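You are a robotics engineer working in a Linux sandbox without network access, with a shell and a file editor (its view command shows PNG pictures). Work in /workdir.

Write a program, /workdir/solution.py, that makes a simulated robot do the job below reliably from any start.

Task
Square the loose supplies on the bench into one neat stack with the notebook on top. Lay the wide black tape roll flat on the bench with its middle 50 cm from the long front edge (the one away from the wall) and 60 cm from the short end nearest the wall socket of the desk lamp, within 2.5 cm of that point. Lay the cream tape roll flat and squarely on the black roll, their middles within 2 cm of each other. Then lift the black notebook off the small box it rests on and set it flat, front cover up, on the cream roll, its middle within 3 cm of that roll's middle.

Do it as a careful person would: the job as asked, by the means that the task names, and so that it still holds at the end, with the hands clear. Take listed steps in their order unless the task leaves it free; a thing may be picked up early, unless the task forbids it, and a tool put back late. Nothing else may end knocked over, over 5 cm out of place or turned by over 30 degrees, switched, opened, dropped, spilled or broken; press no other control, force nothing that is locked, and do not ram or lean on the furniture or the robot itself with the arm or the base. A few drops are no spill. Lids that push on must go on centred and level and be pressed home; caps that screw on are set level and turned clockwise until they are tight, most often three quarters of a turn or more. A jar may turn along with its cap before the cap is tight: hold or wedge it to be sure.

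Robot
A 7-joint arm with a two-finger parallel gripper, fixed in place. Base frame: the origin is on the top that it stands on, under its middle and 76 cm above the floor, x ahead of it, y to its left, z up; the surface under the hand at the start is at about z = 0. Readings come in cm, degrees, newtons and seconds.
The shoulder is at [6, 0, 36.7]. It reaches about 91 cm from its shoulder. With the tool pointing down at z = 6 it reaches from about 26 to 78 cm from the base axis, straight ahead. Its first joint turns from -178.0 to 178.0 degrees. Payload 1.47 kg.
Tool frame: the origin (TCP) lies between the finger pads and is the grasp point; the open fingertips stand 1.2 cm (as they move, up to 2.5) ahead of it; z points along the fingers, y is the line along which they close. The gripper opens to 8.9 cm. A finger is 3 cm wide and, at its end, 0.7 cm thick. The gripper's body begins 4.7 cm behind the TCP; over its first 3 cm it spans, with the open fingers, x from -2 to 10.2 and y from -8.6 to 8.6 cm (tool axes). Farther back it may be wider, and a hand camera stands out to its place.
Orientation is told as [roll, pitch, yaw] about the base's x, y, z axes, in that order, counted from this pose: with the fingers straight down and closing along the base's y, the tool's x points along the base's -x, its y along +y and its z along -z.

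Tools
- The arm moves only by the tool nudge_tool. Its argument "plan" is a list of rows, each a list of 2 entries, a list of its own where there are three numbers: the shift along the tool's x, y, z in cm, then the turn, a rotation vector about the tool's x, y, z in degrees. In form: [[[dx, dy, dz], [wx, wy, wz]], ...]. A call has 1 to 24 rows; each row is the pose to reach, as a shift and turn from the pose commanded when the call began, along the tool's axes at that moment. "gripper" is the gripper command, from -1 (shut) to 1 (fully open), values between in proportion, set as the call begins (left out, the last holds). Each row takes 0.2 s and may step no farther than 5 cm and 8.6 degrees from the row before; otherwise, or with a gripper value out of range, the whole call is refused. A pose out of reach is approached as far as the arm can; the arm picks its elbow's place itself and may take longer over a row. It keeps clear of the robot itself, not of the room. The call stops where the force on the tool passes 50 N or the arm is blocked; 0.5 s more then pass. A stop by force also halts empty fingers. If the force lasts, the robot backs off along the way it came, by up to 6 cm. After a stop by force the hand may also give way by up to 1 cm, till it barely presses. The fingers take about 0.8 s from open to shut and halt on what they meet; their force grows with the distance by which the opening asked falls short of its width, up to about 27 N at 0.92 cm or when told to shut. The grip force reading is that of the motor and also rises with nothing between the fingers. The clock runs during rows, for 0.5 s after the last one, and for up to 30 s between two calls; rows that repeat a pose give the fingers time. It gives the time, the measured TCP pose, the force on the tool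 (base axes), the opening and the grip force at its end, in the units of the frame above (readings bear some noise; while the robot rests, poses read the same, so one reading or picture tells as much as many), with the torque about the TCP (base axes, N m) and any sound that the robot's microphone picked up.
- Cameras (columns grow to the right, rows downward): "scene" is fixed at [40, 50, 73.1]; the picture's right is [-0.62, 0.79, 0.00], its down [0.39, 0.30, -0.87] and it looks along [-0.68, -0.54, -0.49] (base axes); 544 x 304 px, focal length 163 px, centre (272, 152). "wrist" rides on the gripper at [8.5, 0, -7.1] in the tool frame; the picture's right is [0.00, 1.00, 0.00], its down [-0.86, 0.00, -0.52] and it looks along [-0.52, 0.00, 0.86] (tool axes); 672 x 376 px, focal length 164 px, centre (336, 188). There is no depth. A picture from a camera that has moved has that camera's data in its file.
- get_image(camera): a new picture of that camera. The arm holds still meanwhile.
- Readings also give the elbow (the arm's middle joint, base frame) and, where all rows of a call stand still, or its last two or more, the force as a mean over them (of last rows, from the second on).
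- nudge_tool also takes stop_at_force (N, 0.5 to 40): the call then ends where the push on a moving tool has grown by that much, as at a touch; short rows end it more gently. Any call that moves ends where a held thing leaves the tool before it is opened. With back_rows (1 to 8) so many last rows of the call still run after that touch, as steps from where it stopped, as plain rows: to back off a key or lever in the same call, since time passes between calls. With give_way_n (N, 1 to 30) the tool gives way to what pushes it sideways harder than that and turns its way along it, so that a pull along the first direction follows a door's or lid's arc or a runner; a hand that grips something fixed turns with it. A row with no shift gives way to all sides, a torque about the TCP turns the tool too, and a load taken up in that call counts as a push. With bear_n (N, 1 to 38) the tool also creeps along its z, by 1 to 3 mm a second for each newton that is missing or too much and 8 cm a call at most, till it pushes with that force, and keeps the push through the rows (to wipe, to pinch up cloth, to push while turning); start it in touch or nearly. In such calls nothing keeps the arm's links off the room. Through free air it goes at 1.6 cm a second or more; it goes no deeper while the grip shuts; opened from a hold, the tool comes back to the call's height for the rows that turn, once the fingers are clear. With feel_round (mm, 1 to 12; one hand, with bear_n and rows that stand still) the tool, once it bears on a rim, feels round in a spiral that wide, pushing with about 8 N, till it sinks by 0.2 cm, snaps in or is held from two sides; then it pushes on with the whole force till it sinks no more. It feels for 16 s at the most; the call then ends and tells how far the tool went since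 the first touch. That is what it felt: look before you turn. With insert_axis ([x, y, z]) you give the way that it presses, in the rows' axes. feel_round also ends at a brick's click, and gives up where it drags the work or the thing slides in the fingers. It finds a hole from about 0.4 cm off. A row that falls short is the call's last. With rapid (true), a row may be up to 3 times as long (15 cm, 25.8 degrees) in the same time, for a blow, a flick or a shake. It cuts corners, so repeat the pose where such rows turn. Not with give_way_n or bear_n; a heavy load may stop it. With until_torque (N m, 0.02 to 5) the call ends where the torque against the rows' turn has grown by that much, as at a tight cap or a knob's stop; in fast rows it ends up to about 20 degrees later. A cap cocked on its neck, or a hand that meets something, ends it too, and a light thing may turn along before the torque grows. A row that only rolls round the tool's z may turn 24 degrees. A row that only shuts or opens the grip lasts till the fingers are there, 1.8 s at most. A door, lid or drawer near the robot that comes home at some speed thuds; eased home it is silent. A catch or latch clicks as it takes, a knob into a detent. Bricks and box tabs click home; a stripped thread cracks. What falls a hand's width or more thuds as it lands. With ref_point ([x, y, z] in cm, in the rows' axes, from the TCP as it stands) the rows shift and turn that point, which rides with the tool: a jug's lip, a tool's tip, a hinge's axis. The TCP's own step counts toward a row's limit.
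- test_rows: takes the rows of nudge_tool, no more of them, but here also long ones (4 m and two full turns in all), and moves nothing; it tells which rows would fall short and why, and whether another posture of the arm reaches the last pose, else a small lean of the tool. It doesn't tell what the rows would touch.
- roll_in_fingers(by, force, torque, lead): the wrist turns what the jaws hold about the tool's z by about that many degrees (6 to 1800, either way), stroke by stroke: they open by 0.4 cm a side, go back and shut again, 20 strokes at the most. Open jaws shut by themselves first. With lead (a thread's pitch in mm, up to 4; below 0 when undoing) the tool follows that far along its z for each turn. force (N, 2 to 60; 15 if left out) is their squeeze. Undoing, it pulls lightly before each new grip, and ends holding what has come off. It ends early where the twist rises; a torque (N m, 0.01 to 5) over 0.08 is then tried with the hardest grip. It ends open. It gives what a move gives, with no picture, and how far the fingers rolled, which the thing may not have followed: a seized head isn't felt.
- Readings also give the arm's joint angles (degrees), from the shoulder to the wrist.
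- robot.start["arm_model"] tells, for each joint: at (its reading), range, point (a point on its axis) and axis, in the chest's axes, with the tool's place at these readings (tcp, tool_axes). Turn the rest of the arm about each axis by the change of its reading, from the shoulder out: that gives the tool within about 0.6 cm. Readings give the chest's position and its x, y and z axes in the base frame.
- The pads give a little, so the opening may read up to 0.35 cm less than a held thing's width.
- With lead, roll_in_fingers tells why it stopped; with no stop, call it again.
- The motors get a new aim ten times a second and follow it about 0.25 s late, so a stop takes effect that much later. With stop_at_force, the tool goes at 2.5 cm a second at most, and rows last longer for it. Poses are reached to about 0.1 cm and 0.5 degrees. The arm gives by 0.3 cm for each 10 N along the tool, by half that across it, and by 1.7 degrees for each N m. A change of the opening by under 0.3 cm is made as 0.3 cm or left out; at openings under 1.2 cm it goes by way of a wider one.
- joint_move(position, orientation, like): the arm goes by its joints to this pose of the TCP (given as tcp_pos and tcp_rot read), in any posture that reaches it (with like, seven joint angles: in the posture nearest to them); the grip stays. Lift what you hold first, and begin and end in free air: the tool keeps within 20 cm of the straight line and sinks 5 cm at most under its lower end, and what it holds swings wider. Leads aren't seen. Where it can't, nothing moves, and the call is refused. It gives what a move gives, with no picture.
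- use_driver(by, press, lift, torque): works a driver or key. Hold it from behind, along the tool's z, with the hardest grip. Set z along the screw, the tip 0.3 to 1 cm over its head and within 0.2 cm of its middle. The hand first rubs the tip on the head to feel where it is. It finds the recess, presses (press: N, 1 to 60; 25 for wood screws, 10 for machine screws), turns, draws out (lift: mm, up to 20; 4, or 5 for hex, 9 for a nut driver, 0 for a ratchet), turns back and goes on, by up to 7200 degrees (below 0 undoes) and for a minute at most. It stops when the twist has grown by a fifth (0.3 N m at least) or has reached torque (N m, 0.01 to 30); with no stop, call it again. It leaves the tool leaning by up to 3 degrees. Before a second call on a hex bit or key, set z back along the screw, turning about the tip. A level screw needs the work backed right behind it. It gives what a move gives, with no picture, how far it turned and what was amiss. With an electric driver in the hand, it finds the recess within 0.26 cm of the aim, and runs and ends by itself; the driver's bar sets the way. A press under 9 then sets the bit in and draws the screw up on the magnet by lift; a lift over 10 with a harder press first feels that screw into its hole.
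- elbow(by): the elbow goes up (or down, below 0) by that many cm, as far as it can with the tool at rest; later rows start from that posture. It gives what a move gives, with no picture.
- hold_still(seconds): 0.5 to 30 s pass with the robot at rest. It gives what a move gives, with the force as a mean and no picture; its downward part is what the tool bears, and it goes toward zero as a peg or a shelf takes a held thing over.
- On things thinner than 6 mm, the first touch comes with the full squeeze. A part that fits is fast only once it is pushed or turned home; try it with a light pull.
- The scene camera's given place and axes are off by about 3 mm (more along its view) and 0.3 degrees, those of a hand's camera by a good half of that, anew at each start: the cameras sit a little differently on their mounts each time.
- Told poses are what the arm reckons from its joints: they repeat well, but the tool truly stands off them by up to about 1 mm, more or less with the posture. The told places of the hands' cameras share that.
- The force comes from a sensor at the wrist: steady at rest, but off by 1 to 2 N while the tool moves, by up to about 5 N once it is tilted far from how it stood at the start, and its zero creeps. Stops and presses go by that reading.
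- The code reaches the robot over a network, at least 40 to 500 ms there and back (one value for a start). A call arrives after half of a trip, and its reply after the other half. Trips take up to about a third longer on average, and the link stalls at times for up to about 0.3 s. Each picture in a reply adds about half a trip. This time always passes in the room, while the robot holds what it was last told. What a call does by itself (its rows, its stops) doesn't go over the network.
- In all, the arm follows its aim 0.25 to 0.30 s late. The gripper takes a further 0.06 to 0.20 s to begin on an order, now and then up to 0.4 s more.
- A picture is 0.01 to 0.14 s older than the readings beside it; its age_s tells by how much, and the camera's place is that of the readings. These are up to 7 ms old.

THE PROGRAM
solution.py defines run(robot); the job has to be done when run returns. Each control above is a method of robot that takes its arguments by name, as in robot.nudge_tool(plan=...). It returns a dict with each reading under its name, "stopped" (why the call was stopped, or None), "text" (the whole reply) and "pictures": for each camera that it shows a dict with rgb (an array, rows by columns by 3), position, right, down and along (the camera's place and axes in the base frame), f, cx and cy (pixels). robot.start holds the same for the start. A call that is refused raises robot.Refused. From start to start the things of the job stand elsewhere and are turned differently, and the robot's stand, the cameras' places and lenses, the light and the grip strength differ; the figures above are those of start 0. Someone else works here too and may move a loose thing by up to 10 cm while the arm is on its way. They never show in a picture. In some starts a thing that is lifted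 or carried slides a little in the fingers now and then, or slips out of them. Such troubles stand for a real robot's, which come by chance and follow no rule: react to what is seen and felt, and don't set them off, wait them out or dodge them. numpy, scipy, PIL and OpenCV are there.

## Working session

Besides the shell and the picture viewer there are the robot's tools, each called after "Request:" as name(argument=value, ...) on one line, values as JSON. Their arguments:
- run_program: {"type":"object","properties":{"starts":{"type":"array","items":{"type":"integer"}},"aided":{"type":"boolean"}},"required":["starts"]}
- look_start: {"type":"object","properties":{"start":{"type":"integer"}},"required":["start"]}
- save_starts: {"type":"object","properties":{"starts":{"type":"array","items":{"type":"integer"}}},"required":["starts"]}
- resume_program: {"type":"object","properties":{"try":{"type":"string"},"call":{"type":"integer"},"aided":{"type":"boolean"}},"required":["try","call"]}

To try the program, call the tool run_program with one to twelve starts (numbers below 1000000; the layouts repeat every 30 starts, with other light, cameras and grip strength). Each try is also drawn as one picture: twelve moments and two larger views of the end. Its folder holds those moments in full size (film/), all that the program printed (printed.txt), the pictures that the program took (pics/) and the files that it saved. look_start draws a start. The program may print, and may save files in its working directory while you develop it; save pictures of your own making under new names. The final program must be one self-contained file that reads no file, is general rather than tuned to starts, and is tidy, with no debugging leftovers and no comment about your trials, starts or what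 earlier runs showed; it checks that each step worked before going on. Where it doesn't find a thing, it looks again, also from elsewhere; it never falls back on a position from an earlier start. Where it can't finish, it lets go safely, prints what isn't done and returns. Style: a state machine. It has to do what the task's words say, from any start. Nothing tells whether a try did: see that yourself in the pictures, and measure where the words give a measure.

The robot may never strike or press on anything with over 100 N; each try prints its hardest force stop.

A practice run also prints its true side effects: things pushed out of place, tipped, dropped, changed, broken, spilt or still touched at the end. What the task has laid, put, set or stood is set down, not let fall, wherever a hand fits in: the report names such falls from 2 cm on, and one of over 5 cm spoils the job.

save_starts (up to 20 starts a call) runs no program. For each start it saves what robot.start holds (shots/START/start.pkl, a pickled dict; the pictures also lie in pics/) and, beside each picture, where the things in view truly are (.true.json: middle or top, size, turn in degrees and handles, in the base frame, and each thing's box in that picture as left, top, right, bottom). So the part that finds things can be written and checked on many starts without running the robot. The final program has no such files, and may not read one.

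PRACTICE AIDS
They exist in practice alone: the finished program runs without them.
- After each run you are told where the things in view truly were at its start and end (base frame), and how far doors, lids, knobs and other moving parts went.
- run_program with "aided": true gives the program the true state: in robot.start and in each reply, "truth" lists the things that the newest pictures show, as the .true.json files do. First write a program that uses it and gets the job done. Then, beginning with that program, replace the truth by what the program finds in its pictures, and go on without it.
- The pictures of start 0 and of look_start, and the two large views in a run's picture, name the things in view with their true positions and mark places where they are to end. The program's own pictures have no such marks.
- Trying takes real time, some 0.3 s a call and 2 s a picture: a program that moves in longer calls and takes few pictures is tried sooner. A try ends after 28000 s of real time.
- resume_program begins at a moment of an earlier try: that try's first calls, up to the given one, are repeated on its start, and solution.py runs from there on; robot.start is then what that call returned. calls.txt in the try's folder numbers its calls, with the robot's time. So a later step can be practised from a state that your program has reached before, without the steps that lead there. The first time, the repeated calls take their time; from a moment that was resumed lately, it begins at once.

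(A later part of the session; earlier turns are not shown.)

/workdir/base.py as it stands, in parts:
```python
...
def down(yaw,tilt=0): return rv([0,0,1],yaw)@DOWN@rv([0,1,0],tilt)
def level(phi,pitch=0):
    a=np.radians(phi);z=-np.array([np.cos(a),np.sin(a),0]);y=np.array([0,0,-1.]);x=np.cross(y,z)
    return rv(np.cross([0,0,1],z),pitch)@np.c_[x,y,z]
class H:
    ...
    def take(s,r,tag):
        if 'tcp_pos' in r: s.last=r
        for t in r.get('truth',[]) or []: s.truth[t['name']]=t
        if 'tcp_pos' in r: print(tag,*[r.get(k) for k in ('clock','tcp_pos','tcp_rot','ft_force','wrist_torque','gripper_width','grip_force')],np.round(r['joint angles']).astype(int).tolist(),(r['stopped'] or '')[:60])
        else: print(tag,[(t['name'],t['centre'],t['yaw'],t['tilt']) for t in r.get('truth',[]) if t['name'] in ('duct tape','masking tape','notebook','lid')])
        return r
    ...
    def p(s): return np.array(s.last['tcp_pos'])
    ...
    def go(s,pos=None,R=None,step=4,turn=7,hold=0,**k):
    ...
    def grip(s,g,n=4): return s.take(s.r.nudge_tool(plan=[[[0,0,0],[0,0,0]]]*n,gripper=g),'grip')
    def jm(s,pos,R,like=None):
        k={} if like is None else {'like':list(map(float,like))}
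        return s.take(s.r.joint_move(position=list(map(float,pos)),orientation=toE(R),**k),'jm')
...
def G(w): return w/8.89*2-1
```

View /workdir/pics/o1.png

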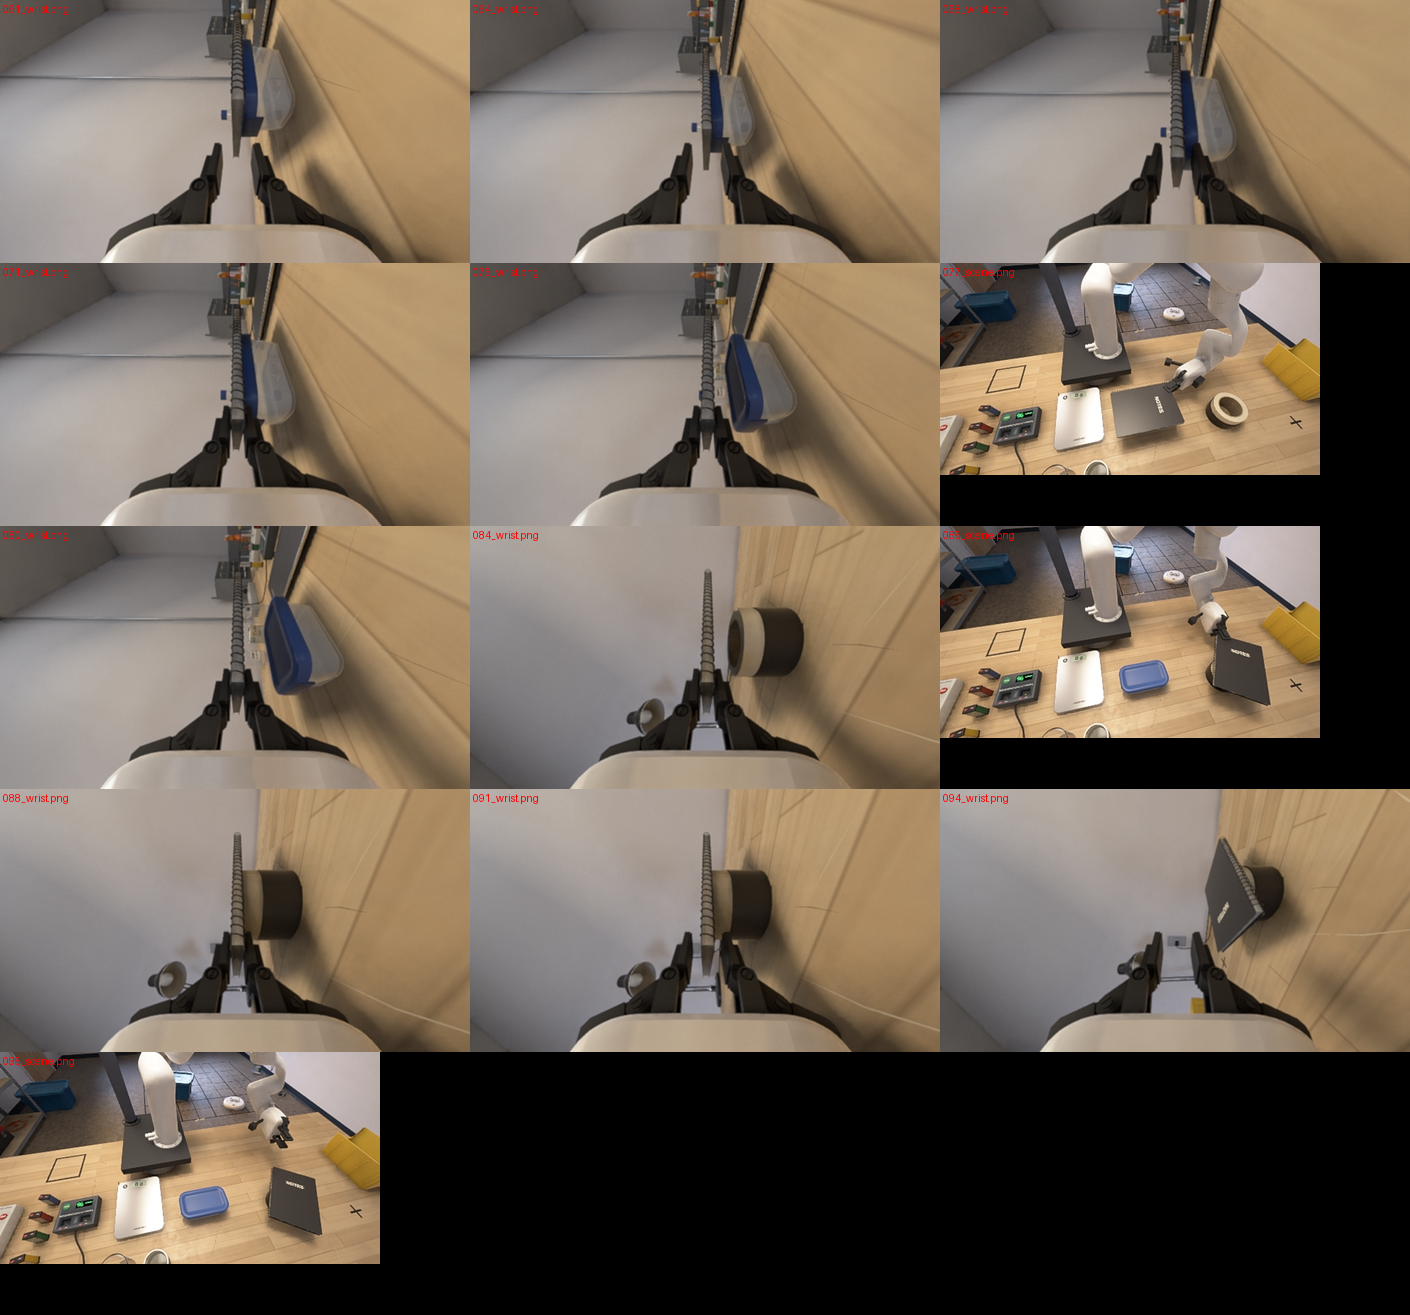

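```bash
cd /workdir; cat base.py > solution.py; cat >> solution.py <<'E'
import json
def run(robot):
    h=H(robot);log=[]
    def pic(tag):
        r=robot.get_image(camera='wrist');h.take(r,'pic '+tag);p=r['pictures']['wrist']
        log.append(dict(tag=tag,truth=r['truth'],pos=p['position'].tolist(),tcp=h.last['tcp_pos'],rot=h.last['tcp_rot'],w=h.last['gripper_width']));json.dump(log,open('log.json','w'))
    r=h.jm([50,-30,45],down(-90,28),[-20,10,0,110,0,70,-100])
    pic('survey')
    nb=np.array(h.truth['notebook']['centre']);goal=np.array([5*round(nb[0]/5)+30,-35,0])
    R=down(-90)
    for name,zg,z0,rm in (('duct tape',3.7,0,4.8),('masking tape',2.8,4.8,4.7)):
        c=np.array(h.truth[name]['centre']);c[2]=0;off=np.array([-rm,0,0])
        h.go(c+[-4,0,18],R,gripper=1);pic('above')
        c=np.array(h.truth[name]['centre']);c[2]=0
        h.go(c+off+[0,0,10],R,gripper=G(5));pic('pre')
        c=np.array(h.truth[name]['centre']);c[2]=0
        h.go(c+off+[0,0,10],R)
        h.go(c+off+[0,0,zg],R,stop_at_force=5)
        h.grip(-1)
        h.go(c+off+[0,0,zg+z0+3],R,hold=2);pic('lifted')
        h.go(goal+off+[0,0,zg+z0+3],R,hold=2);pic('carried')
        h.go(goal+off+[0,0,zg+z0-.5],R,stop_at_force=3)
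        h.grip(G(4.5));h.go(goal+off+[0,0,18],R);h.go(goal+[0,0,20],R,gripper=1);pic('placed')
    h.go(nb+[8,-3,20],down(-90,15));pic('nb')
    nb=np.array(h.truth['notebook']['centre']);nb[2]=7.45
    phi=24+h.truth['notebook']['yaw']+90;u=lambda f:np.array([np.cos(np.radians(f)),np.sin(np.radians(f)),0])
    R=level(phi);d=12
    h.jm(nb+u(phi)*19+[0,0,13],R,[-20,50,0,110,-52,100,-101]);pic('level high')
    h.go(nb+u(phi)*16+[0,0,4],R,gripper=G(3))
    h.go(nb+u(phi)*16,R);pic('level pre')
    h.go(nb+u(phi)*d,R,stop_at_force=2)
    h.grip(-1);pic('pinched')
    h.go(h.p+[0,0,3],R,hold=2);pic('nb lifted')
    h.go(goal+u(80)*d+[0,0,10.5],level(80),step=2,turn=4,hold=2);pic('nb carried')
    h.go(goal+u(80)*d+[0,0,7.5],level(80),stop_at_force=3)
    h.grip(G(3))
    h.go(h.p+u(80)*6);h.go(h.p+[0,0,12]);pic('nb placed')
    h.jm(goal+[0,0,28],down(-90,15),[-20,10,0,110,0,70,-100]);h.grip(1);pic('final')
E
```

```text
(no output)
```

Request:
run_program(starts=[0,1,2,3,4,5,6,7,8,9,10,11], aided=true)

```text
start 0: the program ran to its end; ended at 91 s after 56 calls; force stops 0; side effects: none; picture: runs/007_start0/film.png
truly, at the start (base frame, cm): duct tape middle [56.2, -23.1, 2.4], turned 88.0 degrees; masking tape middle [60.0, -40.0, 1.3], turned -90.0 degrees; notebook middle [10.0, -30.0, 7.4], turned -90.0 degrees; spares box middle [10.0, -30.0, 3.0], turned 0.0 degrees; desk lamp cord middle [62.4, -64.8, 2.3]
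truly, at the end (base frame, cm): duct tape middle [39.9, -35.0, 2.4], turned 88.0 degrees; lab bench top [-10.0, -27.5, 0.0], turned -90.0 degrees; notebook middle [40.0, -35.1, 8.0], turned -34.0 degrees; lid middle [10.0, -30.0, 5.9], turned 0.0 degrees; spares box middle [10.0, -30.0, 3.0], turned 0.0 degrees
truly, parts that move: desk lamp switch slides from 0 (shut) to 2 (open) mm: -0 at the start, -0 to -0 on the way, -0 at the end
0.4, 2.2] [0.12, -0.36, -0.05] 2.96 0.1 [-18, 60, 1, 108, -42, 100, -97] 
pic level pre [('duct tape', [39.9, -35.0, 2.4], 88.0, 0), ('masking tape', [39.8, -35.0, 6.1], -90.0, 0), ('notebook', [10.0, -30.0, 7.4], -90.0, 0), ('lid', [10.0, -30.0, 5.9], 0.0, 0)]
go 68.3 [20.9, -25.08, 7.45] [-89.9, 0.1, -65.9] [1.0, 0.3, 2.0] [0.09, -0.33, -0.04] 2.96 0.0 [-20, 58, -1, 115, -45, 95, -96] 
grip 70.4 [20.92, -25.06, 7.43] [-89.9, 0.1, -65.9] [1.3, 0.1, 2.0] [0.08, -0.32, -0.08] 1.27 26.6 [-20, 58, -1, 115, -45, 95, -96] 
pic pinched [('duct tape', [39.9, -35.0, 2.4], 88.0, 0), ('masking tape', [39.8, -35.0, 6.1], -90.0, 0), ('notebook', [10.0, -30.0, 7.4], -90.0, 0), ('lid', [10.0, -30.0, 5.9], 0.0, 0)]
go 72.5 [20.92, -25.1, 10.45] [-89.5, 0.1, -66.2] [1.3, -0.4, -1.2] [0.23, -0.67, -0.16] 1.27 27.2 [-21, 52, 0, 118, -45, 96, -97] 
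pic nb lifted [('duct tape', [39.9, -35.0, 2.4], 88.0, 0), ('masking tape', [39.8, -35.0, 6.1], -90.0, 0), ('notebook', [10.0, -30.0, 10.3], -90.0, 1), ('lid', [10.0, -30.0, 5.9], 0.0, 0)]
go 77.3 [42.09, -23.18, 10.43] [-90.1, 0.4, -10.1] [1.0, -1.5, -1.9] [0.53, -0.13, -0.19] 1.27 27.0 [-2, 52, 4, 119, -80, 95, -99] 
pic nb carried [('duct tape', [39.9, -35.0, 2.4], 88.0, 0), ('masking tape', [39.8, -35.0, 6.1], -90.0, 0), ('notebook', [40.0, -35.0, 10.3], -34.0, 1)]
go 80.2 [42.09, -23.23, 7.89] [-90.6, -0.1, -10.0] [0.8, -1.6, -0.7] [0.45, -0.08, -0.15] 1.27 26.8 [-1, 57, 3, 116, -80, 94, -97] stopped in row 1: the force on the tool changed by as much a
grip 82.0 [42.07, -23.18, 7.86] [-90.4, -0.1, -10.0] [1.0, -1.1, 1.5] [0.21, -0.07, -0.18] 2.96 0.1 [-1, 57, 3, 116, -80, 94, -97] 
go 83.3 [43.16, -17.29, 7.94] [-90.3, -0.1, -10.0] [1.3, -1.2, 1.5] [0.19, -0.08, -0.23] 2.96 0.0 [4, 58, 7, 112, -74, 98, -98] 
go 84.8 [43.06, -17.27, 19.96] [-90.2, -0.1, -10.0] [1.2, -0.8, 1.7] [0.21, -0.07, -0.21] 2.96 0.1 [3, 37, 8, 125, -73, 101, -106] 
pic nb placed [('duct tape', [39.9, -35.0, 2.4], 88.0, 0), ('masking tape', [39.8, -35.0, 6.1], -90.0, 0), ('notebook', [40.0, -35.1, 8.0], -34.0, 0)]
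jm 88.1 [39.96, -35.05, 28.01] [-0.1, 15.1, -90.0] [-0.3, -0.2, 0.4] [-0.03, -0.05, -0.03] 2.96 0.0 [-46, 15, -4, 105, 11, 73, -145] 
grip 90.6 [40.04, -35.0, 28.02] [0.0, 14.8, -89.9] [0.2, 0.3, 1.1] [-0.1, 0.04, -0.03] 8.89 0.1 [-46, 15, -4, 105, 11, 72, -145] 
pic final [('duct tape', [39.9, -35.0, 2.4], 88.0, 0), ('masking tape', [39.8, -35.0, 6.1], -90.0, 0), ('notebook', [40.0, -35.1, 8.0], -34.0, 0), ('lid', [10.0, -30.0, 5.9], 0.0, 0)]

start 1: the program ran to its end; ended at 84 s after 56 calls; force stops 0; side effects: none; picture: runs/007_start1/film.png
truly, at the start (base frame, cm): duct tape middle [48.3, -25.7, 2.4], turned -96.0 degrees; lab bench top [-15.0, -27.5, 0.0], turned -90.0 degrees; masking tape middle [55.0, -40.0, 1.3], turned -90.0 degrees; notebook middle [5.0, -30.0, 7.4], turned -90.0 degrees; ballast pot middle [-13.0, -45.0, 4.3], turned 180.0 degrees; cap middle [-12.0, -59.0, 12.9], turned 180.0 degrees
truly, at the end (base frame, cm): lab bench top [-15.0, -27.5, 0.0], turned -90.0 degrees; notebook middle [35.2, -35.0, 8.0], turned -34.0 degrees; lid middle [5.0, -30.0, 5.9], turned 0.0 degrees; spares box middle [5.0, -30.0, 3.0], turned 0.0 degrees
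truly, parts that move: desk lamp switch slides from 0 (shut) to 2 (open) mm: -0 at the start, -0 to -0 on the way, -0 at the end
0.1, -65.6] [1.1, 0.6, 0.7] [0.05, -0.1, 0.02] 2.96 0.0 [-25, 57, 5, 118, -47, 97, -91] 
pic level pre [('duct tape', [37.8, -33.0, 2.4], -94.0, 0), ('masking tape', [35.0, -35.1, 6.1], -90.0, 0), ('notebook', [5.0, -30.0, 7.4], -90.0, 0), ('lid', [5.0, -30.0, 5.9], 0.0, 0)]
go 62.6 [15.84, -25.08, 7.44] [-90.2, 0.1, -66.2] [1.2, 0.5, 0.9] [0.06, -0.12, -0.01] 2.96 0.0 [-28, 56, 3, 123, -50, 93, -90] 
grip 64.8 [15.88, -25.09, 7.43] [-90.1, 0.1, -66.1] [1.1, 0.0, 1.0] [0.06, -0.15, -0.03] 1.29 28.1 [-28, 56, 3, 123, -50, 93, -90] 
pic pinched [('duct tape', [37.8, -33.0, 2.4], -94.0, 0), ('masking tape', [35.0, -35.1, 6.1], -90.0, 0), ('notebook', [5.0, -30.0, 7.4], -90.0, 0), ('lid', [5.0, -30.0, 5.9], 0.0, 0)]
go 66.5 [15.83, -25.06, 10.44] [-89.7, 0.0, -66.2] [1.0, 0.5, -2.5] [0.2, -0.42, 0.0] 1.29 28.4 [-28, 49, 3, 127, -50, 94, -91] 
pic nb lifted [('duct tape', [37.8, -33.0, 2.4], -94.0, 0), ('masking tape', [35.0, -35.1, 6.1], -90.0, 0), ('notebook', [5.0, -30.0, 10.2], -90.0, 1), ('lid', [5.0, -30.0, 5.9], 0.0, 0)]
go 71.1 [37.14, -23.17, 10.38] [-90.2, 0.4, -9.8] [1.2, 0.5, -2.6] [0.47, -0.07, -0.16] 1.29 27.4 [-8, 50, 10, 128, -82, 98, -92] 
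pic nb carried [('duct tape', [37.8, -33.0, 2.4], -94.0, 0), ('masking tape', [35.0, -35.1, 6.1], -90.0, 0), ('notebook', [35.2, -35.0, 10.3], -34.0, 1)]
go 73.6 [37.13, -23.2, 7.93] [-90.5, -0.1, -9.7] [1.1, 0.5, -1.5] [0.31, -0.06, -0.11] 1.29 27.8 [-7, 55, 9, 124, -83, 98, -90] stopped in row 1: the force on the tool changed by as much a
grip 75.4 [37.12, -23.18, 7.97] [-90.2, -0.4, -10.2] [1.2, 0.8, 0.7] [0.12, -0.01, -0.15] 2.96 0.1 [-8, 55, 9, 124, -82, 98, -90] 
go 76.6 [38.1, -17.32, 7.93] [-90.2, -0.4, -10.2] [1.4, 0.6, 0.6] [0.11, 0.0, -0.19] 2.96 0.0 [-2, 56, 13, 121, -75, 101, -90] 
go 78.1 [38.18, -17.3, 20.0] [-90.1, -0.1, -10.0] [1.3, 0.9, 0.4] [0.06, 0.0, -0.18] 2.96 0.0 [-5, 33, 17, 134, -73, 103, -100] 
pic nb placed [('duct tape', [37.8, -33.0, 2.4], -94.0, 0), ('masking tape', [35.0, -35.1, 6.1], -90.0, 0), ('notebook', [35.2, -35.0, 8.0], -34.0, 0)]
jm 81.0 [34.99, -34.99, 28.0] [-0.1, 14.9, -90.1] [-0.4, -0.7, -0.4] [0.12, -0.04, -0.02] 2.96 0.0 [-50, 9, -5, 112, 10, 71, -149] 
grip 83.2 [34.99, -34.99, 28.0] [-0.1, 14.8, -90.1] [-0.1, -0.4, 0.1] [0.07, -0.01, 0.0] 8.88 0.0 [-50, 9, -5, 112, 10, 71, -149] 
pic final [('duct tape', [37.8, -33.0, 2.4], -94.0, 0), ('masking tape', [35.0, -35.1, 6.1], -90.0, 0), ('notebook', [35.2, -35.0, 8.0], -34.0, 0), ('lid', [5.0, -30.0, 5.9], 0.0, 0)]

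start 2: the program ran to its end; ended at 77 s after 56 calls; force stops 0; side effects: notebook doesn't lie flat; picture: runs/007_start2/film.png
truly, at the start (base frame, cm): duct tape middle [55.3, -12.3, 2.4], turned 169.0 degrees; lab bench top [-10.0, -27.5, 0.0], turned -90.0 degrees; masking tape middle [60.0, -40.0, 1.3], turned -90.0 degrees; notebook middle [10.0, -30.0, 7.4], turned -90.0 degrees
truly, at the end (base frame, cm): duct tape middle [38.6, -34.9, 2.4], turned 171.0 degrees; lab bench top [-10.0, -27.5, 0.0], turned -90.0 degrees; masking tape middle [57.8, -34.8, 1.3], turned -93.0 degrees; notebook middle [43.6, -27.6, 4.3], turned -31.0 degrees; lid middle [10.0, -30.0, 5.9], turned 0.0 degrees; spares box middle [10.0, -30.0, 3.0], turned 0.0 degrees
truly, parts that move: desk lamp switch slides from 0 (shut) to 2 (open) mm: -0 at the start, -0 to -0 on the way, -0 at the end
 -99] 
go 55.4 [24.63, -23.5, 7.41] [-90.0, -0.1, -66.1] [-0.4, 0.0, 1.3] [0.1, -0.14, -0.03] 3.01 0.1 [-18, 60, 0, 108, -42, 99, -98] 
pic level pre [('duct tape', [38.6, -34.9, 2.4], 171.0, 0), ('masking tape', [57.8, -34.8, 1.3], -93.0, 0), ('notebook', [10.0, -30.0, 7.4], -90.0, 0), ('lid', [10.0, -30.0, 5.9], 0.0, 0)]
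go 57.9 [20.97, -25.08, 7.45] [-90.1, -0.1, -65.7] [-0.3, -0.8, 1.4] [0.11, -0.14, -0.15] 3.01 0.0 [-21, 58, 0, 115, -46, 95, -95] 
grip 59.7 [20.94, -25.08, 7.43] [-90.1, -0.1, -65.7] [-0.4, -0.9, 1.5] [0.12, -0.15, -0.16] 1.28 27.7 [-21, 58, 0, 115, -46, 95, -95] 
pic pinched [('duct tape', [38.6, -34.9, 2.4], 171.0, 0), ('masking tape', [57.8, -34.8, 1.3], -93.0, 0), ('notebook', [10.0, -30.0, 7.4], -90.0, 0), ('lid', [10.0, -30.0, 5.9], 0.0, 0)]
go 61.2 [20.93, -25.18, 10.49] [-89.6, 0.0, -66.1] [-0.4, -0.4, -1.3] [0.27, -0.53, -0.09] 1.28 27.9 [-21, 52, 0, 118, -45, 96, -97] 
pic nb lifted [('duct tape', [38.6, -34.9, 2.4], 171.0, 0), ('masking tape', [57.8, -34.8, 1.3], -93.0, 0), ('notebook', [9.9, -30.0, 10.4], -91.0, 1), ('lid', [10.0, -30.0, 5.9], 0.0, 0)]
go 65.4 [42.12, -23.08, 10.24] [-90.0, 0.4, -10.1] [-0.5, -0.3, -2.1] [0.58, -0.02, 0.0] 1.28 27.4 [-1, 52, 3, 119, -80, 94, -99] 
pic nb carried [('duct tape', [38.6, -34.9, 2.4], 171.0, 0), ('masking tape', [57.8, -34.8, 1.3], -93.0, 0), ('notebook', [40.0, -34.9, 10.2], -34.0, 1)]
go 67.3 [42.05, -23.12, 7.57] [-89.8, 0.1, -9.6] [0.0, -0.1, -1.8] [0.62, -0.03, -0.04] 1.28 28.1 [-2, 57, 4, 116, -81, 94, -97] 
grip 69.2 [42.06, -23.19, 7.58] [-89.8, 0.2, -9.6] [-0.3, -0.6, 0.3] [0.28, 0.05, -0.03] 3.01 0.9 [-2, 57, 4, 116, -81, 94, -97] 
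go 70.2 [43.07, -17.28, 7.49] [-89.9, 0.0, -9.9] [0.0, -0.9, -0.8] [0.2, 0.06, -0.09] 3.01 0.7 [3, 59, 7, 112, -74, 98, -97] 
go 71.7 [43.08, -17.22, 19.51] [-89.8, 0.0, -9.9] [0.0, -0.2, 0.1] [0.3, 0.01, -0.05] 3.01 0.6 [3, 37, 8, 125, -73, 100, -106] 
pic nb placed [('duct tape', [38.6, -34.8, 2.4], 171.0, 0), ('masking tape', [57.8, -34.8, 1.3], -93.0, 0), ('notebook', [42.1, -29.6, 11.9], -24.0, 34)]
jm 74.4 [39.98, -35.1, 28.0] [0.0, 15.1, -90.0] [0.3, -0.1, -0.3] [0.04, 0.03, 0.0] 2.95 0.1 [-46, 15, -5, 105, 11, 72, -145] 
grip 76.5 [40.0, -35.07, 27.99] [0.0, 15.1, -90.0] [0.1, -0.1, -0.3] [0.04, 0.01, -0.01] 8.87 0.0 [-46, 15, -5, 105, 11, 72, -145] 
pic final [('duct tape', [38.6, -34.9, 2.4], 171.0, 0), ('masking tape', [57.8, -34.8, 1.3], -93.0, 0), ('notebook', [43.6, -27.6, 4.3], -31.0, 21), ('lid', [10.0, -30.0, 5.9], 0.0, 0)]

start 3: the program ran to its end; ended at 75 s after 56 calls; force stops 0; side effects: none; picture: runs/007_start3/film.png
truly, at the start (base frame, cm): duct tape middle [59.9, -26.1, 2.4], turned -87.0 degrees; lab bench top [-5.0, -27.5, 0.0], turned -90.0 degrees; masking tape middle [65.0, -40.0, 1.3], turned -90.0 degrees; notebook middle [15.0, -30.0, 7.4], turned -90.0 degrees; ballast pot middle [-3.0, -45.0, 4.3], turned 180.0 degrees; cap middle [-2.0, -59.0, 12.9], turned 180.0 degrees; lab bottle middle [-2.0, -59.0, 6.8], turned 180.0 degrees; bench scale middle [-9.0, -24.0, 0.9], turned 180.0 degrees; bench scale tare button middle [-14.5, -15.4, 1.9], slid to -0.0 (shut 0.0, open 0.2)
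truly, at the end (base frame, cm): lab bench top [-5.0, -27.5, 0.0], turned -90.0 degrees; notebook middle [45.0, -35.6, 8.0], turned -34.0 degrees; lid middle [15.0, -30.0, 5.9], turned 0.0 degrees; spares box middle [15.0, -30.0, 3.0], turned 0.0 degrees
truly, parts that move: bench scale tare button slides from 0 (shut) to 2 (open) mm: -0 at the start, -0 to -0 on the way, -0 at the end; desk lamp switch slides from 0 (shut) to 2 (open) mm: -0 at the start, -0 to -0 on the way, -0 at the end
 -0.3] [-0.2, 0.1, 0.03] 2.97 0.0 [-13, 64, -2, 98, -39, 103, -104] 
pic level pre [('duct tape', [45.1, -34.4, 2.4], -84.0, 0), ('masking tape', [45.0, -35.0, 6.1], -95.0, 0), ('notebook', [15.0, -30.0, 7.4], -90.0, 0), ('lid', [15.0, -30.0, 5.9], 0.0, 0)]
go 55.2 [25.97, -25.09, 7.45] [-90.0, 0.0, -66.1] [0.1, -0.2, 0.1] [-0.19, 0.06, 0.04] 2.97 0.0 [-15, 61, -4, 105, -41, 99, -102] 
grip 57.1 [25.96, -25.1, 7.43] [-90.0, 0.0, -66.1] [0.0, -0.4, 0.2] [-0.18, 0.05, 0.01] 1.29 27.9 [-15, 61, -4, 105, -41, 99, -102] 
pic pinched [('duct tape', [45.1, -34.4, 2.4], -84.0, 0), ('masking tape', [45.0, -35.0, 6.1], -95.0, 0), ('notebook', [15.0, -30.0, 7.4], -90.0, 0), ('lid', [15.0, -30.0, 5.9], 0.0, 0)]
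go 58.6 [25.96, -25.05, 10.46] [-89.7, -0.2, -66.1] [-0.2, -0.2, -2.7] [-0.03, -0.29, 0.06] 1.29 28.0 [-15, 56, -4, 108, -41, 100, -102] 
pic nb lifted [('duct tape', [45.1, -34.4, 2.4], -84.0, 0), ('masking tape', [45.0, -35.0, 6.1], -95.0, 0), ('notebook', [15.0, -29.9, 10.3], -90.0, 1), ('lid', [15.0, -30.0, 5.9], 0.0, 0)]
go 63.2 [47.1, -23.19, 10.34] [-90.0, 0.3, -10.0] [-0.1, -0.5, -3.1] [0.31, -0.03, 0.07] 1.32 27.9 [4, 56, -2, 109, -77, 92, -105] 
pic nb carried [('duct tape', [45.1, -34.4, 2.4], -84.0, 0), ('masking tape', [45.0, -35.0, 6.1], -95.0, 0), ('notebook', [45.0, -35.6, 10.1], -34.0, 1)]
go 65.6 [47.07, -23.18, 7.91] [-90.8, 0.0, -10.1] [-0.2, -0.5, -1.9] [0.06, 0.01, 0.13] 1.29 27.7 [4, 61, -2, 106, -77, 92, -104] stopped in row 1: the force on the tool changed by as much a
grip 67.5 [47.07, -23.17, 7.91] [-90.3, -0.1, -10.1] [0.2, -0.4, -0.1] [-0.11, 0.04, 0.04] 2.97 0.1 [4, 60, -2, 106, -77, 92, -104] 
go 68.6 [48.05, -17.35, 7.86] [-90.3, 0.0, -10.1] [-0.2, -0.7, 0.0] [-0.09, 0.04, 0.08] 2.97 0.0 [8, 62, 1, 102, -72, 96, -105] 
go 70.2 [48.07, -17.32, 19.88] [-90.1, 0.1, -9.9] [0.1, -0.3, -0.1] [-0.11, 0.04, 0.05] 2.97 0.0 [9, 42, 1, 115, -72, 98, -112] 
pic nb placed [('duct tape', [45.1, -34.4, 2.4], -84.0, 0), ('masking tape', [45.0, -35.0, 6.1], -95.0, 0), ('notebook', [45.0, -35.6, 8.0], -34.0, 0)]
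jm 73.0 [45.01, -35.02, 28.01] [-0.1, 15.2, -89.9] [0.0, -0.3, -0.3] [0.05, 0.02, 0.0] 2.97 0.0 [-45, 21, -2, 96, 11, 74, -141] 
grip 75.0 [45.0, -35.01, 28.01] [0.0, 15.2, -89.9] [0.0, -0.2, -0.3] [0.03, 0.01, 0.0] 8.88 0.0 [-45, 21, -2, 96, 11, 74, -141] 
pic final [('duct tape', [45.1, -34.4, 2.4], -84.0, 0), ('masking tape', [45.0, -35.0, 6.1], -95.0, 0), ('notebook', [45.0, -35.6, 8.0], -34.0, 0), ('lid', [15.0, -30.0, 5.9], 0.0, 0)]

start 4: the program ran to its end; ended at 77 s after 56 calls; force stops 0; side effects: none; picture: runs/007_start4/film.png
truly, at the start (base frame, cm): duct tape middle [67.6, -18.2, 2.4], turned -63.0 degrees; masking tape middle [70.0, -40.0, 1.3], turned -90.0 degrees; notebook middle [20.0, -30.0, 7.4], turned -90.0 degrees
truly, at the end (base frame, cm): lab bench top [0.0, -27.5, 0.0], turned -90.0 degrees; notebook middle [50.2, -35.1, 8.0], turned -34.0 degrees; lid middle [20.0, -30.0, 5.9], turned 0.0 degrees; spares box middle [20.0, -30.0, 3.0], turned 0.0 degrees
truly, parts that move: desk lamp switch slides from 0 (shut) to 2 (open) mm: -0 at the start, -0 to -0 on the way, -0 at the end
[1.1, -0.2, 1.0] [0.05, -0.13, -0.11] 3.04 0.1 [-6, 70, -9, 84, -34, 107, -111] 
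pic level pre [('duct tape', [49.9, -35.1, 2.4], -62.0, 0), ('masking tape', [49.9, -35.1, 6.1], -90.0, 0), ('notebook', [20.0, -30.0, 7.4], -90.0, 0), ('lid', [20.0, -30.0, 5.9], 0.0, 0)]
go 57.7 [30.91, -25.03, 7.42] [-90.0, 0.1, -66.0] [1.5, 0.1, 0.8] [0.05, -0.12, -0.08] 3.04 0.0 [-8, 66, -9, 94, -36, 102, -109] 
grip 59.8 [30.92, -25.01, 7.43] [-90.0, 0.1, -66.0] [1.5, 0.0, 2.4] [0.03, -0.1, -0.1] 1.28 27.5 [-8, 66, -9, 94, -36, 102, -109] 
pic pinched [('duct tape', [49.9, -35.1, 2.4], -62.0, 0), ('masking tape', [49.9, -35.1, 6.1], -90.0, 0), ('notebook', [20.0, -30.0, 7.4], -90.0, 0), ('lid', [20.0, -30.0, 5.9], 0.0, 0)]
go 61.2 [30.93, -25.0, 10.34] [-89.7, -0.1, -66.0] [1.3, -0.1, -2.4] [0.21, -0.45, -0.09] 1.28 27.5 [-7, 61, -10, 97, -36, 102, -109] 
pic nb lifted [('duct tape', [49.9, -35.1, 2.4], -62.0, 0), ('masking tape', [49.9, -35.1, 6.1], -90.0, 0), ('notebook', [20.0, -30.0, 10.2], -90.0, 1), ('lid', [20.0, -30.0, 5.9], 0.0, 0)]
go 65.4 [52.07, -23.16, 10.43] [-90.2, 0.5, -9.8] [0.3, 0.7, -3.3] [0.36, -0.06, -0.04] 1.28 28.2 [10, 61, -9, 99, -73, 88, -112] 
pic nb carried [('duct tape', [49.9, -35.1, 2.4], -62.0, 0), ('masking tape', [49.9, -35.1, 6.1], -90.0, 0), ('notebook', [50.1, -35.0, 10.3], -34.0, 1)]
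go 67.5 [52.13, -23.25, 7.96] [-90.4, -0.1, -9.9] [0.4, 0.3, -2.2] [0.15, -0.01, -0.05] 1.28 27.0 [9, 65, -9, 95, -73, 88, -111] stopped in row 1: the force on the tool changed by as much a
grip 69.4 [52.13, -23.25, 7.96] [-89.8, -0.4, -9.9] [0.5, 0.5, -0.2] [-0.03, 0.01, -0.08] 2.94 0.0 [9, 65, -9, 96, -73, 88, -111] 
go 70.4 [53.11, -17.32, 7.96] [-89.8, -0.4, -9.9] [0.5, 0.7, -0.2] [-0.03, 0.01, -0.06] 2.94 0.1 [14, 66, -6, 92, -68, 93, -112] 
go 72.0 [53.19, -17.26, 20.03] [-89.7, -0.4, -9.9] [0.6, 0.7, 0.0] [-0.01, 0.0, -0.07] 2.94 0.0 [15, 47, -7, 104, -70, 95, -119] 
pic nb placed [('duct tape', [49.9, -35.1, 2.4], -62.0, 0), ('masking tape', [49.9, -35.1, 6.1], -90.0, 0), ('notebook', [50.2, -35.1, 8.0], -34.0, 0)]
jm 74.6 [50.0, -34.98, 28.02] [0.1, 15.0, -89.7] [0.1, -0.2, 0.1] [0.03, 0.01, 0.02] 2.94 0.1 [-43, 28, 0, 86, 11, 77, -137] 
grip 76.6 [49.98, -34.99, 28.02] [0.1, 15.0, -89.7] [0.1, -0.2, 0.0] [0.03, 0.02, 0.01] 8.9 0.1 [-43, 28, 0, 86, 11, 77, -137] 
pic final [('duct tape', [49.9, -35.1, 2.4], -62.0, 0), ('masking tape', [49.9, -35.1, 6.1], -90.0, 0), ('notebook', [50.2, -35.1, 8.0], -34.0, 0), ('lid', [20.0, -30.0, 5.9], 0.0, 0)]

start 5: the program ran to its end; ended at 85 s after 56 calls; force stops 0; side effects: none; picture: runs/007_start5/film.png
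truly, at the start (base frame, cm): duct tape middle [61.2, -16.8, 2.4], turned -10.0 degrees; masking tape middle [65.0, -40.0, 1.3], turned -90.0 degrees; notebook middle [15.0, -30.0, 7.4], turned -90.0 degrees
truly, at the end (base frame, cm): duct tape middle [44.9, -34.9, 2.4], turned -4.0 degrees; lab bench top [-5.0, -27.5, 0.0], turned -90.0 degrees; notebook middle [45.0, -34.9, 8.0], turned -34.0 degrees; lid middle [15.0, -30.0, 5.9], turned 0.0 degrees; spares box middle [15.0, -30.0, 3.0], turned 0.0 degrees
truly, parts that move: desk lamp switch slides from 0 (shut) to 2 (open) mm: -0 at the start, -0 to -0 on the way, -0 at the end
, 0.4] [0.02, -0.06, -0.1] 3.04 0.0 [-13, 64, -2, 97, -39, 103, -104] 
pic level pre [('duct tape', [44.9, -34.9, 2.4], -4.0, 0), ('masking tape', [44.8, -35.0, 6.1], -90.0, 0), ('notebook', [15.0, -30.0, 7.4], -90.0, 0), ('lid', [15.0, -30.0, 5.9], 0.0, 0)]
go 63.4 [25.91, -25.17, 7.39] [-90.0, -0.1, -66.2] [0.3, -0.3, 0.2] [0.01, -0.02, -0.06] 3.04 0.0 [-15, 61, -4, 105, -41, 98, -102] 
grip 65.4 [25.91, -25.16, 7.38] [-90.0, 0.0, -65.7] [0.2, -0.3, 0.0] [0.0, 0.04, -0.04] 1.32 27.9 [-15, 61, -4, 105, -41, 98, -102] 
pic pinched [('duct tape', [44.9, -34.9, 2.4], -4.0, 0), ('masking tape', [44.8, -35.0, 6.1], -90.0, 0), ('notebook', [15.0, -30.0, 7.4], -90.0, 0), ('lid', [15.0, -30.0, 5.9], 0.0, 0)]
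go 67.1 [25.94, -25.18, 10.41] [-89.5, 0.0, -66.2] [0.7, -0.6, -2.8] [0.17, -0.35, -0.11] 1.28 28.0 [-15, 56, -4, 108, -41, 100, -103] 
pic nb lifted [('duct tape', [44.9, -34.9, 2.4], -4.0, 0), ('masking tape', [44.8, -35.0, 6.1], -90.0, 0), ('notebook', [15.0, -29.9, 10.3], -90.0, 1), ('lid', [15.0, -30.0, 5.9], 0.0, 0)]
go 71.8 [47.09, -23.19, 10.36] [-90.3, 0.7, -9.9] [0.3, -0.7, -3.0] [0.4, -0.06, -0.08] 1.28 27.8 [4, 56, -2, 109, -77, 92, -106] 
pic nb carried [('duct tape', [44.9, -34.9, 2.4], -4.0, 0), ('masking tape', [44.8, -35.0, 6.1], -90.0, 0), ('notebook', [45.0, -34.9, 10.4], -34.0, 1)]
go 74.4 [47.1, -23.19, 7.86] [-90.7, -0.1, -10.0] [0.2, -0.9, -1.4] [0.3, 0.01, -0.1] 1.28 28.5 [4, 61, -2, 106, -77, 92, -104] stopped in row 1: the force on the tool changed by as much a
grip 76.4 [47.1, -23.19, 7.87] [-90.0, -0.3, -10.0] [0.4, -0.5, 0.3] [0.05, -0.01, -0.09] 2.97 0.0 [4, 60, -2, 106, -77, 91, -103] 
go 77.7 [48.07, -17.35, 7.86] [-90.0, -0.2, -10.0] [0.1, -0.7, 0.0] [0.0, 0.02, -0.05] 2.97 0.0 [8, 62, 1, 102, -72, 96, -104] 
go 79.3 [48.07, -17.27, 19.89] [-89.9, -0.2, -10.0] [0.9, -0.4, 0.4] [0.06, -0.01, -0.15] 2.97 0.0 [9, 41, 1, 115, -72, 98, -112] 
pic nb placed [('duct tape', [44.9, -34.9, 2.4], -4.0, 0), ('masking tape', [44.8, -35.0, 6.1], -90.0, 0), ('notebook', [45.0, -34.9, 8.0], -34.0, 0)]
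jm 82.3 [45.0, -35.02, 28.05] [-0.2, 14.9, -89.9] [-0.2, -0.7, 0.0] [0.09, -0.03, -0.02] 2.97 0.0 [-45, 21, -2, 96, 11, 74, -141] 
grip 84.9 [45.0, -35.01, 28.04] [-0.2, 14.9, -89.9] [-0.2, -0.5, -0.1] [0.07, -0.02, -0.01] 8.89 0.1 [-45, 21, -2, 96, 11, 74, -141] 
pic final [('duct tape', [44.9, -34.9, 2.4], -4.0, 0), ('masking tape', [44.8, -35.0, 6.1], -90.0, 0), ('notebook', [45.0, -34.9, 8.0], -34.0, 0), ('lid', [15.0, -30.0, 5.9], 0.0, 0)]

start 6: the program ran to its end; ended at 85 s after 56 calls; force stops 0; side effects: none; picture: runs/007_start6/film.png
truly, at the start (base frame, cm): duct tape middle [59.3, -7.9, 2.4], turned 83.0 degrees; lab bench top [-5.0, -27.5, 0.0], turned -90.0 degrees; masking tape middle [65.0, -40.0, 1.3], turned -90.0 degrees; notebook middle [15.0, -30.0, 7.4], turned -90.0 degrees
truly, at the end (base frame, cm): lab bench top [-5.0, -27.5, 0.0], turned -90.0 degrees; notebook middle [45.2, -35.0, 8.0], turned -34.0 degrees; lid middle [15.0, -30.0, 5.9], turned 0.0 degrees; spares box middle [15.0, -30.0, 3.0], turned 0.0 degrees
truly, parts that move: desk lamp switch slides from 0 (shut) to 2 (open) mm: -0 at the start, -0 to -0 on the way, -0 at the end; bench scale tare button slides from 0 (shut) to 2 (open) mm: -0 at the start, -0 to -0 on the way, -0 at the end
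, 1.7, -3.5] [-0.14, 0.51, 0.13] 2.96 0.0 [-12, 64, -2, 97, -39, 103, -104] 
pic level pre [('duct tape', [44.9, -34.9, 2.4], 93.0, 0), ('masking tape', [44.9, -34.9, 6.1], -89.0, 0), ('notebook', [15.0, -30.0, 7.4], -90.0, 0), ('lid', [15.0, -30.0, 5.9], 0.0, 0)]
go 64.1 [25.91, -25.15, 7.53] [-89.8, 0.1, -65.8] [2.7, 2.0, -3.4] [-0.13, 0.48, 0.16] 2.96 0.1 [-15, 61, -4, 105, -41, 98, -102] 
grip 66.3 [25.93, -25.14, 7.51] [-89.7, 0.1, -66.3] [2.6, 2.0, -3.2] [-0.12, 0.47, 0.14] 1.27 28.1 [-15, 61, -4, 105, -41, 98, -102] 
pic pinched [('duct tape', [44.9, -34.9, 2.4], 93.0, 0), ('masking tape', [44.9, -34.9, 6.1], -89.0, 0), ('notebook', [15.0, -30.0, 7.4], -90.0, 0), ('lid', [15.0, -30.0, 5.9], 0.0, 0)]
go 68.0 [25.95, -25.04, 10.41] [-90.2, -0.1, -65.8] [2.5, 2.2, -6.4] [0.03, 0.14, 0.16] 1.27 27.7 [-14, 56, -4, 108, -41, 100, -102] 
pic nb lifted [('duct tape', [44.9, -34.9, 2.4], 93.0, 0), ('masking tape', [44.9, -34.9, 6.1], -89.0, 0), ('notebook', [15.1, -30.0, 10.3], -89.0, 0), ('lid', [15.0, -30.0, 5.9], 0.0, 0)]
go 72.4 [47.02, -23.18, 10.53] [-90.1, 0.3, -10.1] [1.5, 4.6, -6.0] [0.02, 0.02, -0.03] 1.27 27.9 [4, 56, -2, 110, -77, 92, -105] 
pic nb carried [('duct tape', [44.9, -34.9, 2.4], 93.0, 0), ('masking tape', [44.9, -34.9, 6.1], -89.0, 0), ('notebook', [45.0, -34.9, 10.3], -34.0, 1)]
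go 74.9 [47.15, -23.29, 8.02] [-90.5, 0.0, -10.2] [1.5, 4.3, -4.7] [-0.09, 0.03, -0.04] 1.27 28.0 [4, 60, -2, 106, -77, 92, -104] stopped in row 1: the force on the tool changed by as much a
grip 77.0 [47.15, -23.28, 8.03] [-90.0, -0.1, -9.7] [1.6, 4.6, -2.9] [-0.36, 0.07, -0.06] 2.96 0.0 [4, 60, -2, 106, -77, 91, -104] 
go 78.2 [48.14, -17.38, 8.07] [-90.0, -0.1, -9.7] [1.8, 4.5, -2.8] [-0.36, 0.05, -0.09] 2.96 0.0 [8, 61, 1, 103, -72, 96, -105] 
go 79.7 [48.08, -17.37, 20.06] [-89.9, -0.1, -9.7] [1.8, 4.5, -2.9] [-0.38, 0.05, -0.08] 2.96 0.0 [9, 41, 1, 115, -72, 98, -112] 
pic nb placed [('duct tape', [44.9, -34.9, 2.4], 93.0, 0), ('masking tape', [44.9, -34.9, 6.1], -89.0, 0), ('notebook', [45.2, -35.0, 8.0], -34.0, 0)]
jm 82.7 [45.0, -35.0, 27.99] [-0.2, 15.3, -89.9] [-0.2, -0.5, 0.1] [0.07, -0.01, -0.01] 2.96 0.1 [-45, 21, -2, 96, 11, 75, -141] 
grip 84.9 [45.01, -35.02, 28.03] [0.2, 15.1, -89.8] [0.4, -0.5, 0.0] [0.08, 0.04, 0.01] 8.87 0.2 [-45, 21, -2, 96, 12, 74, -141] 
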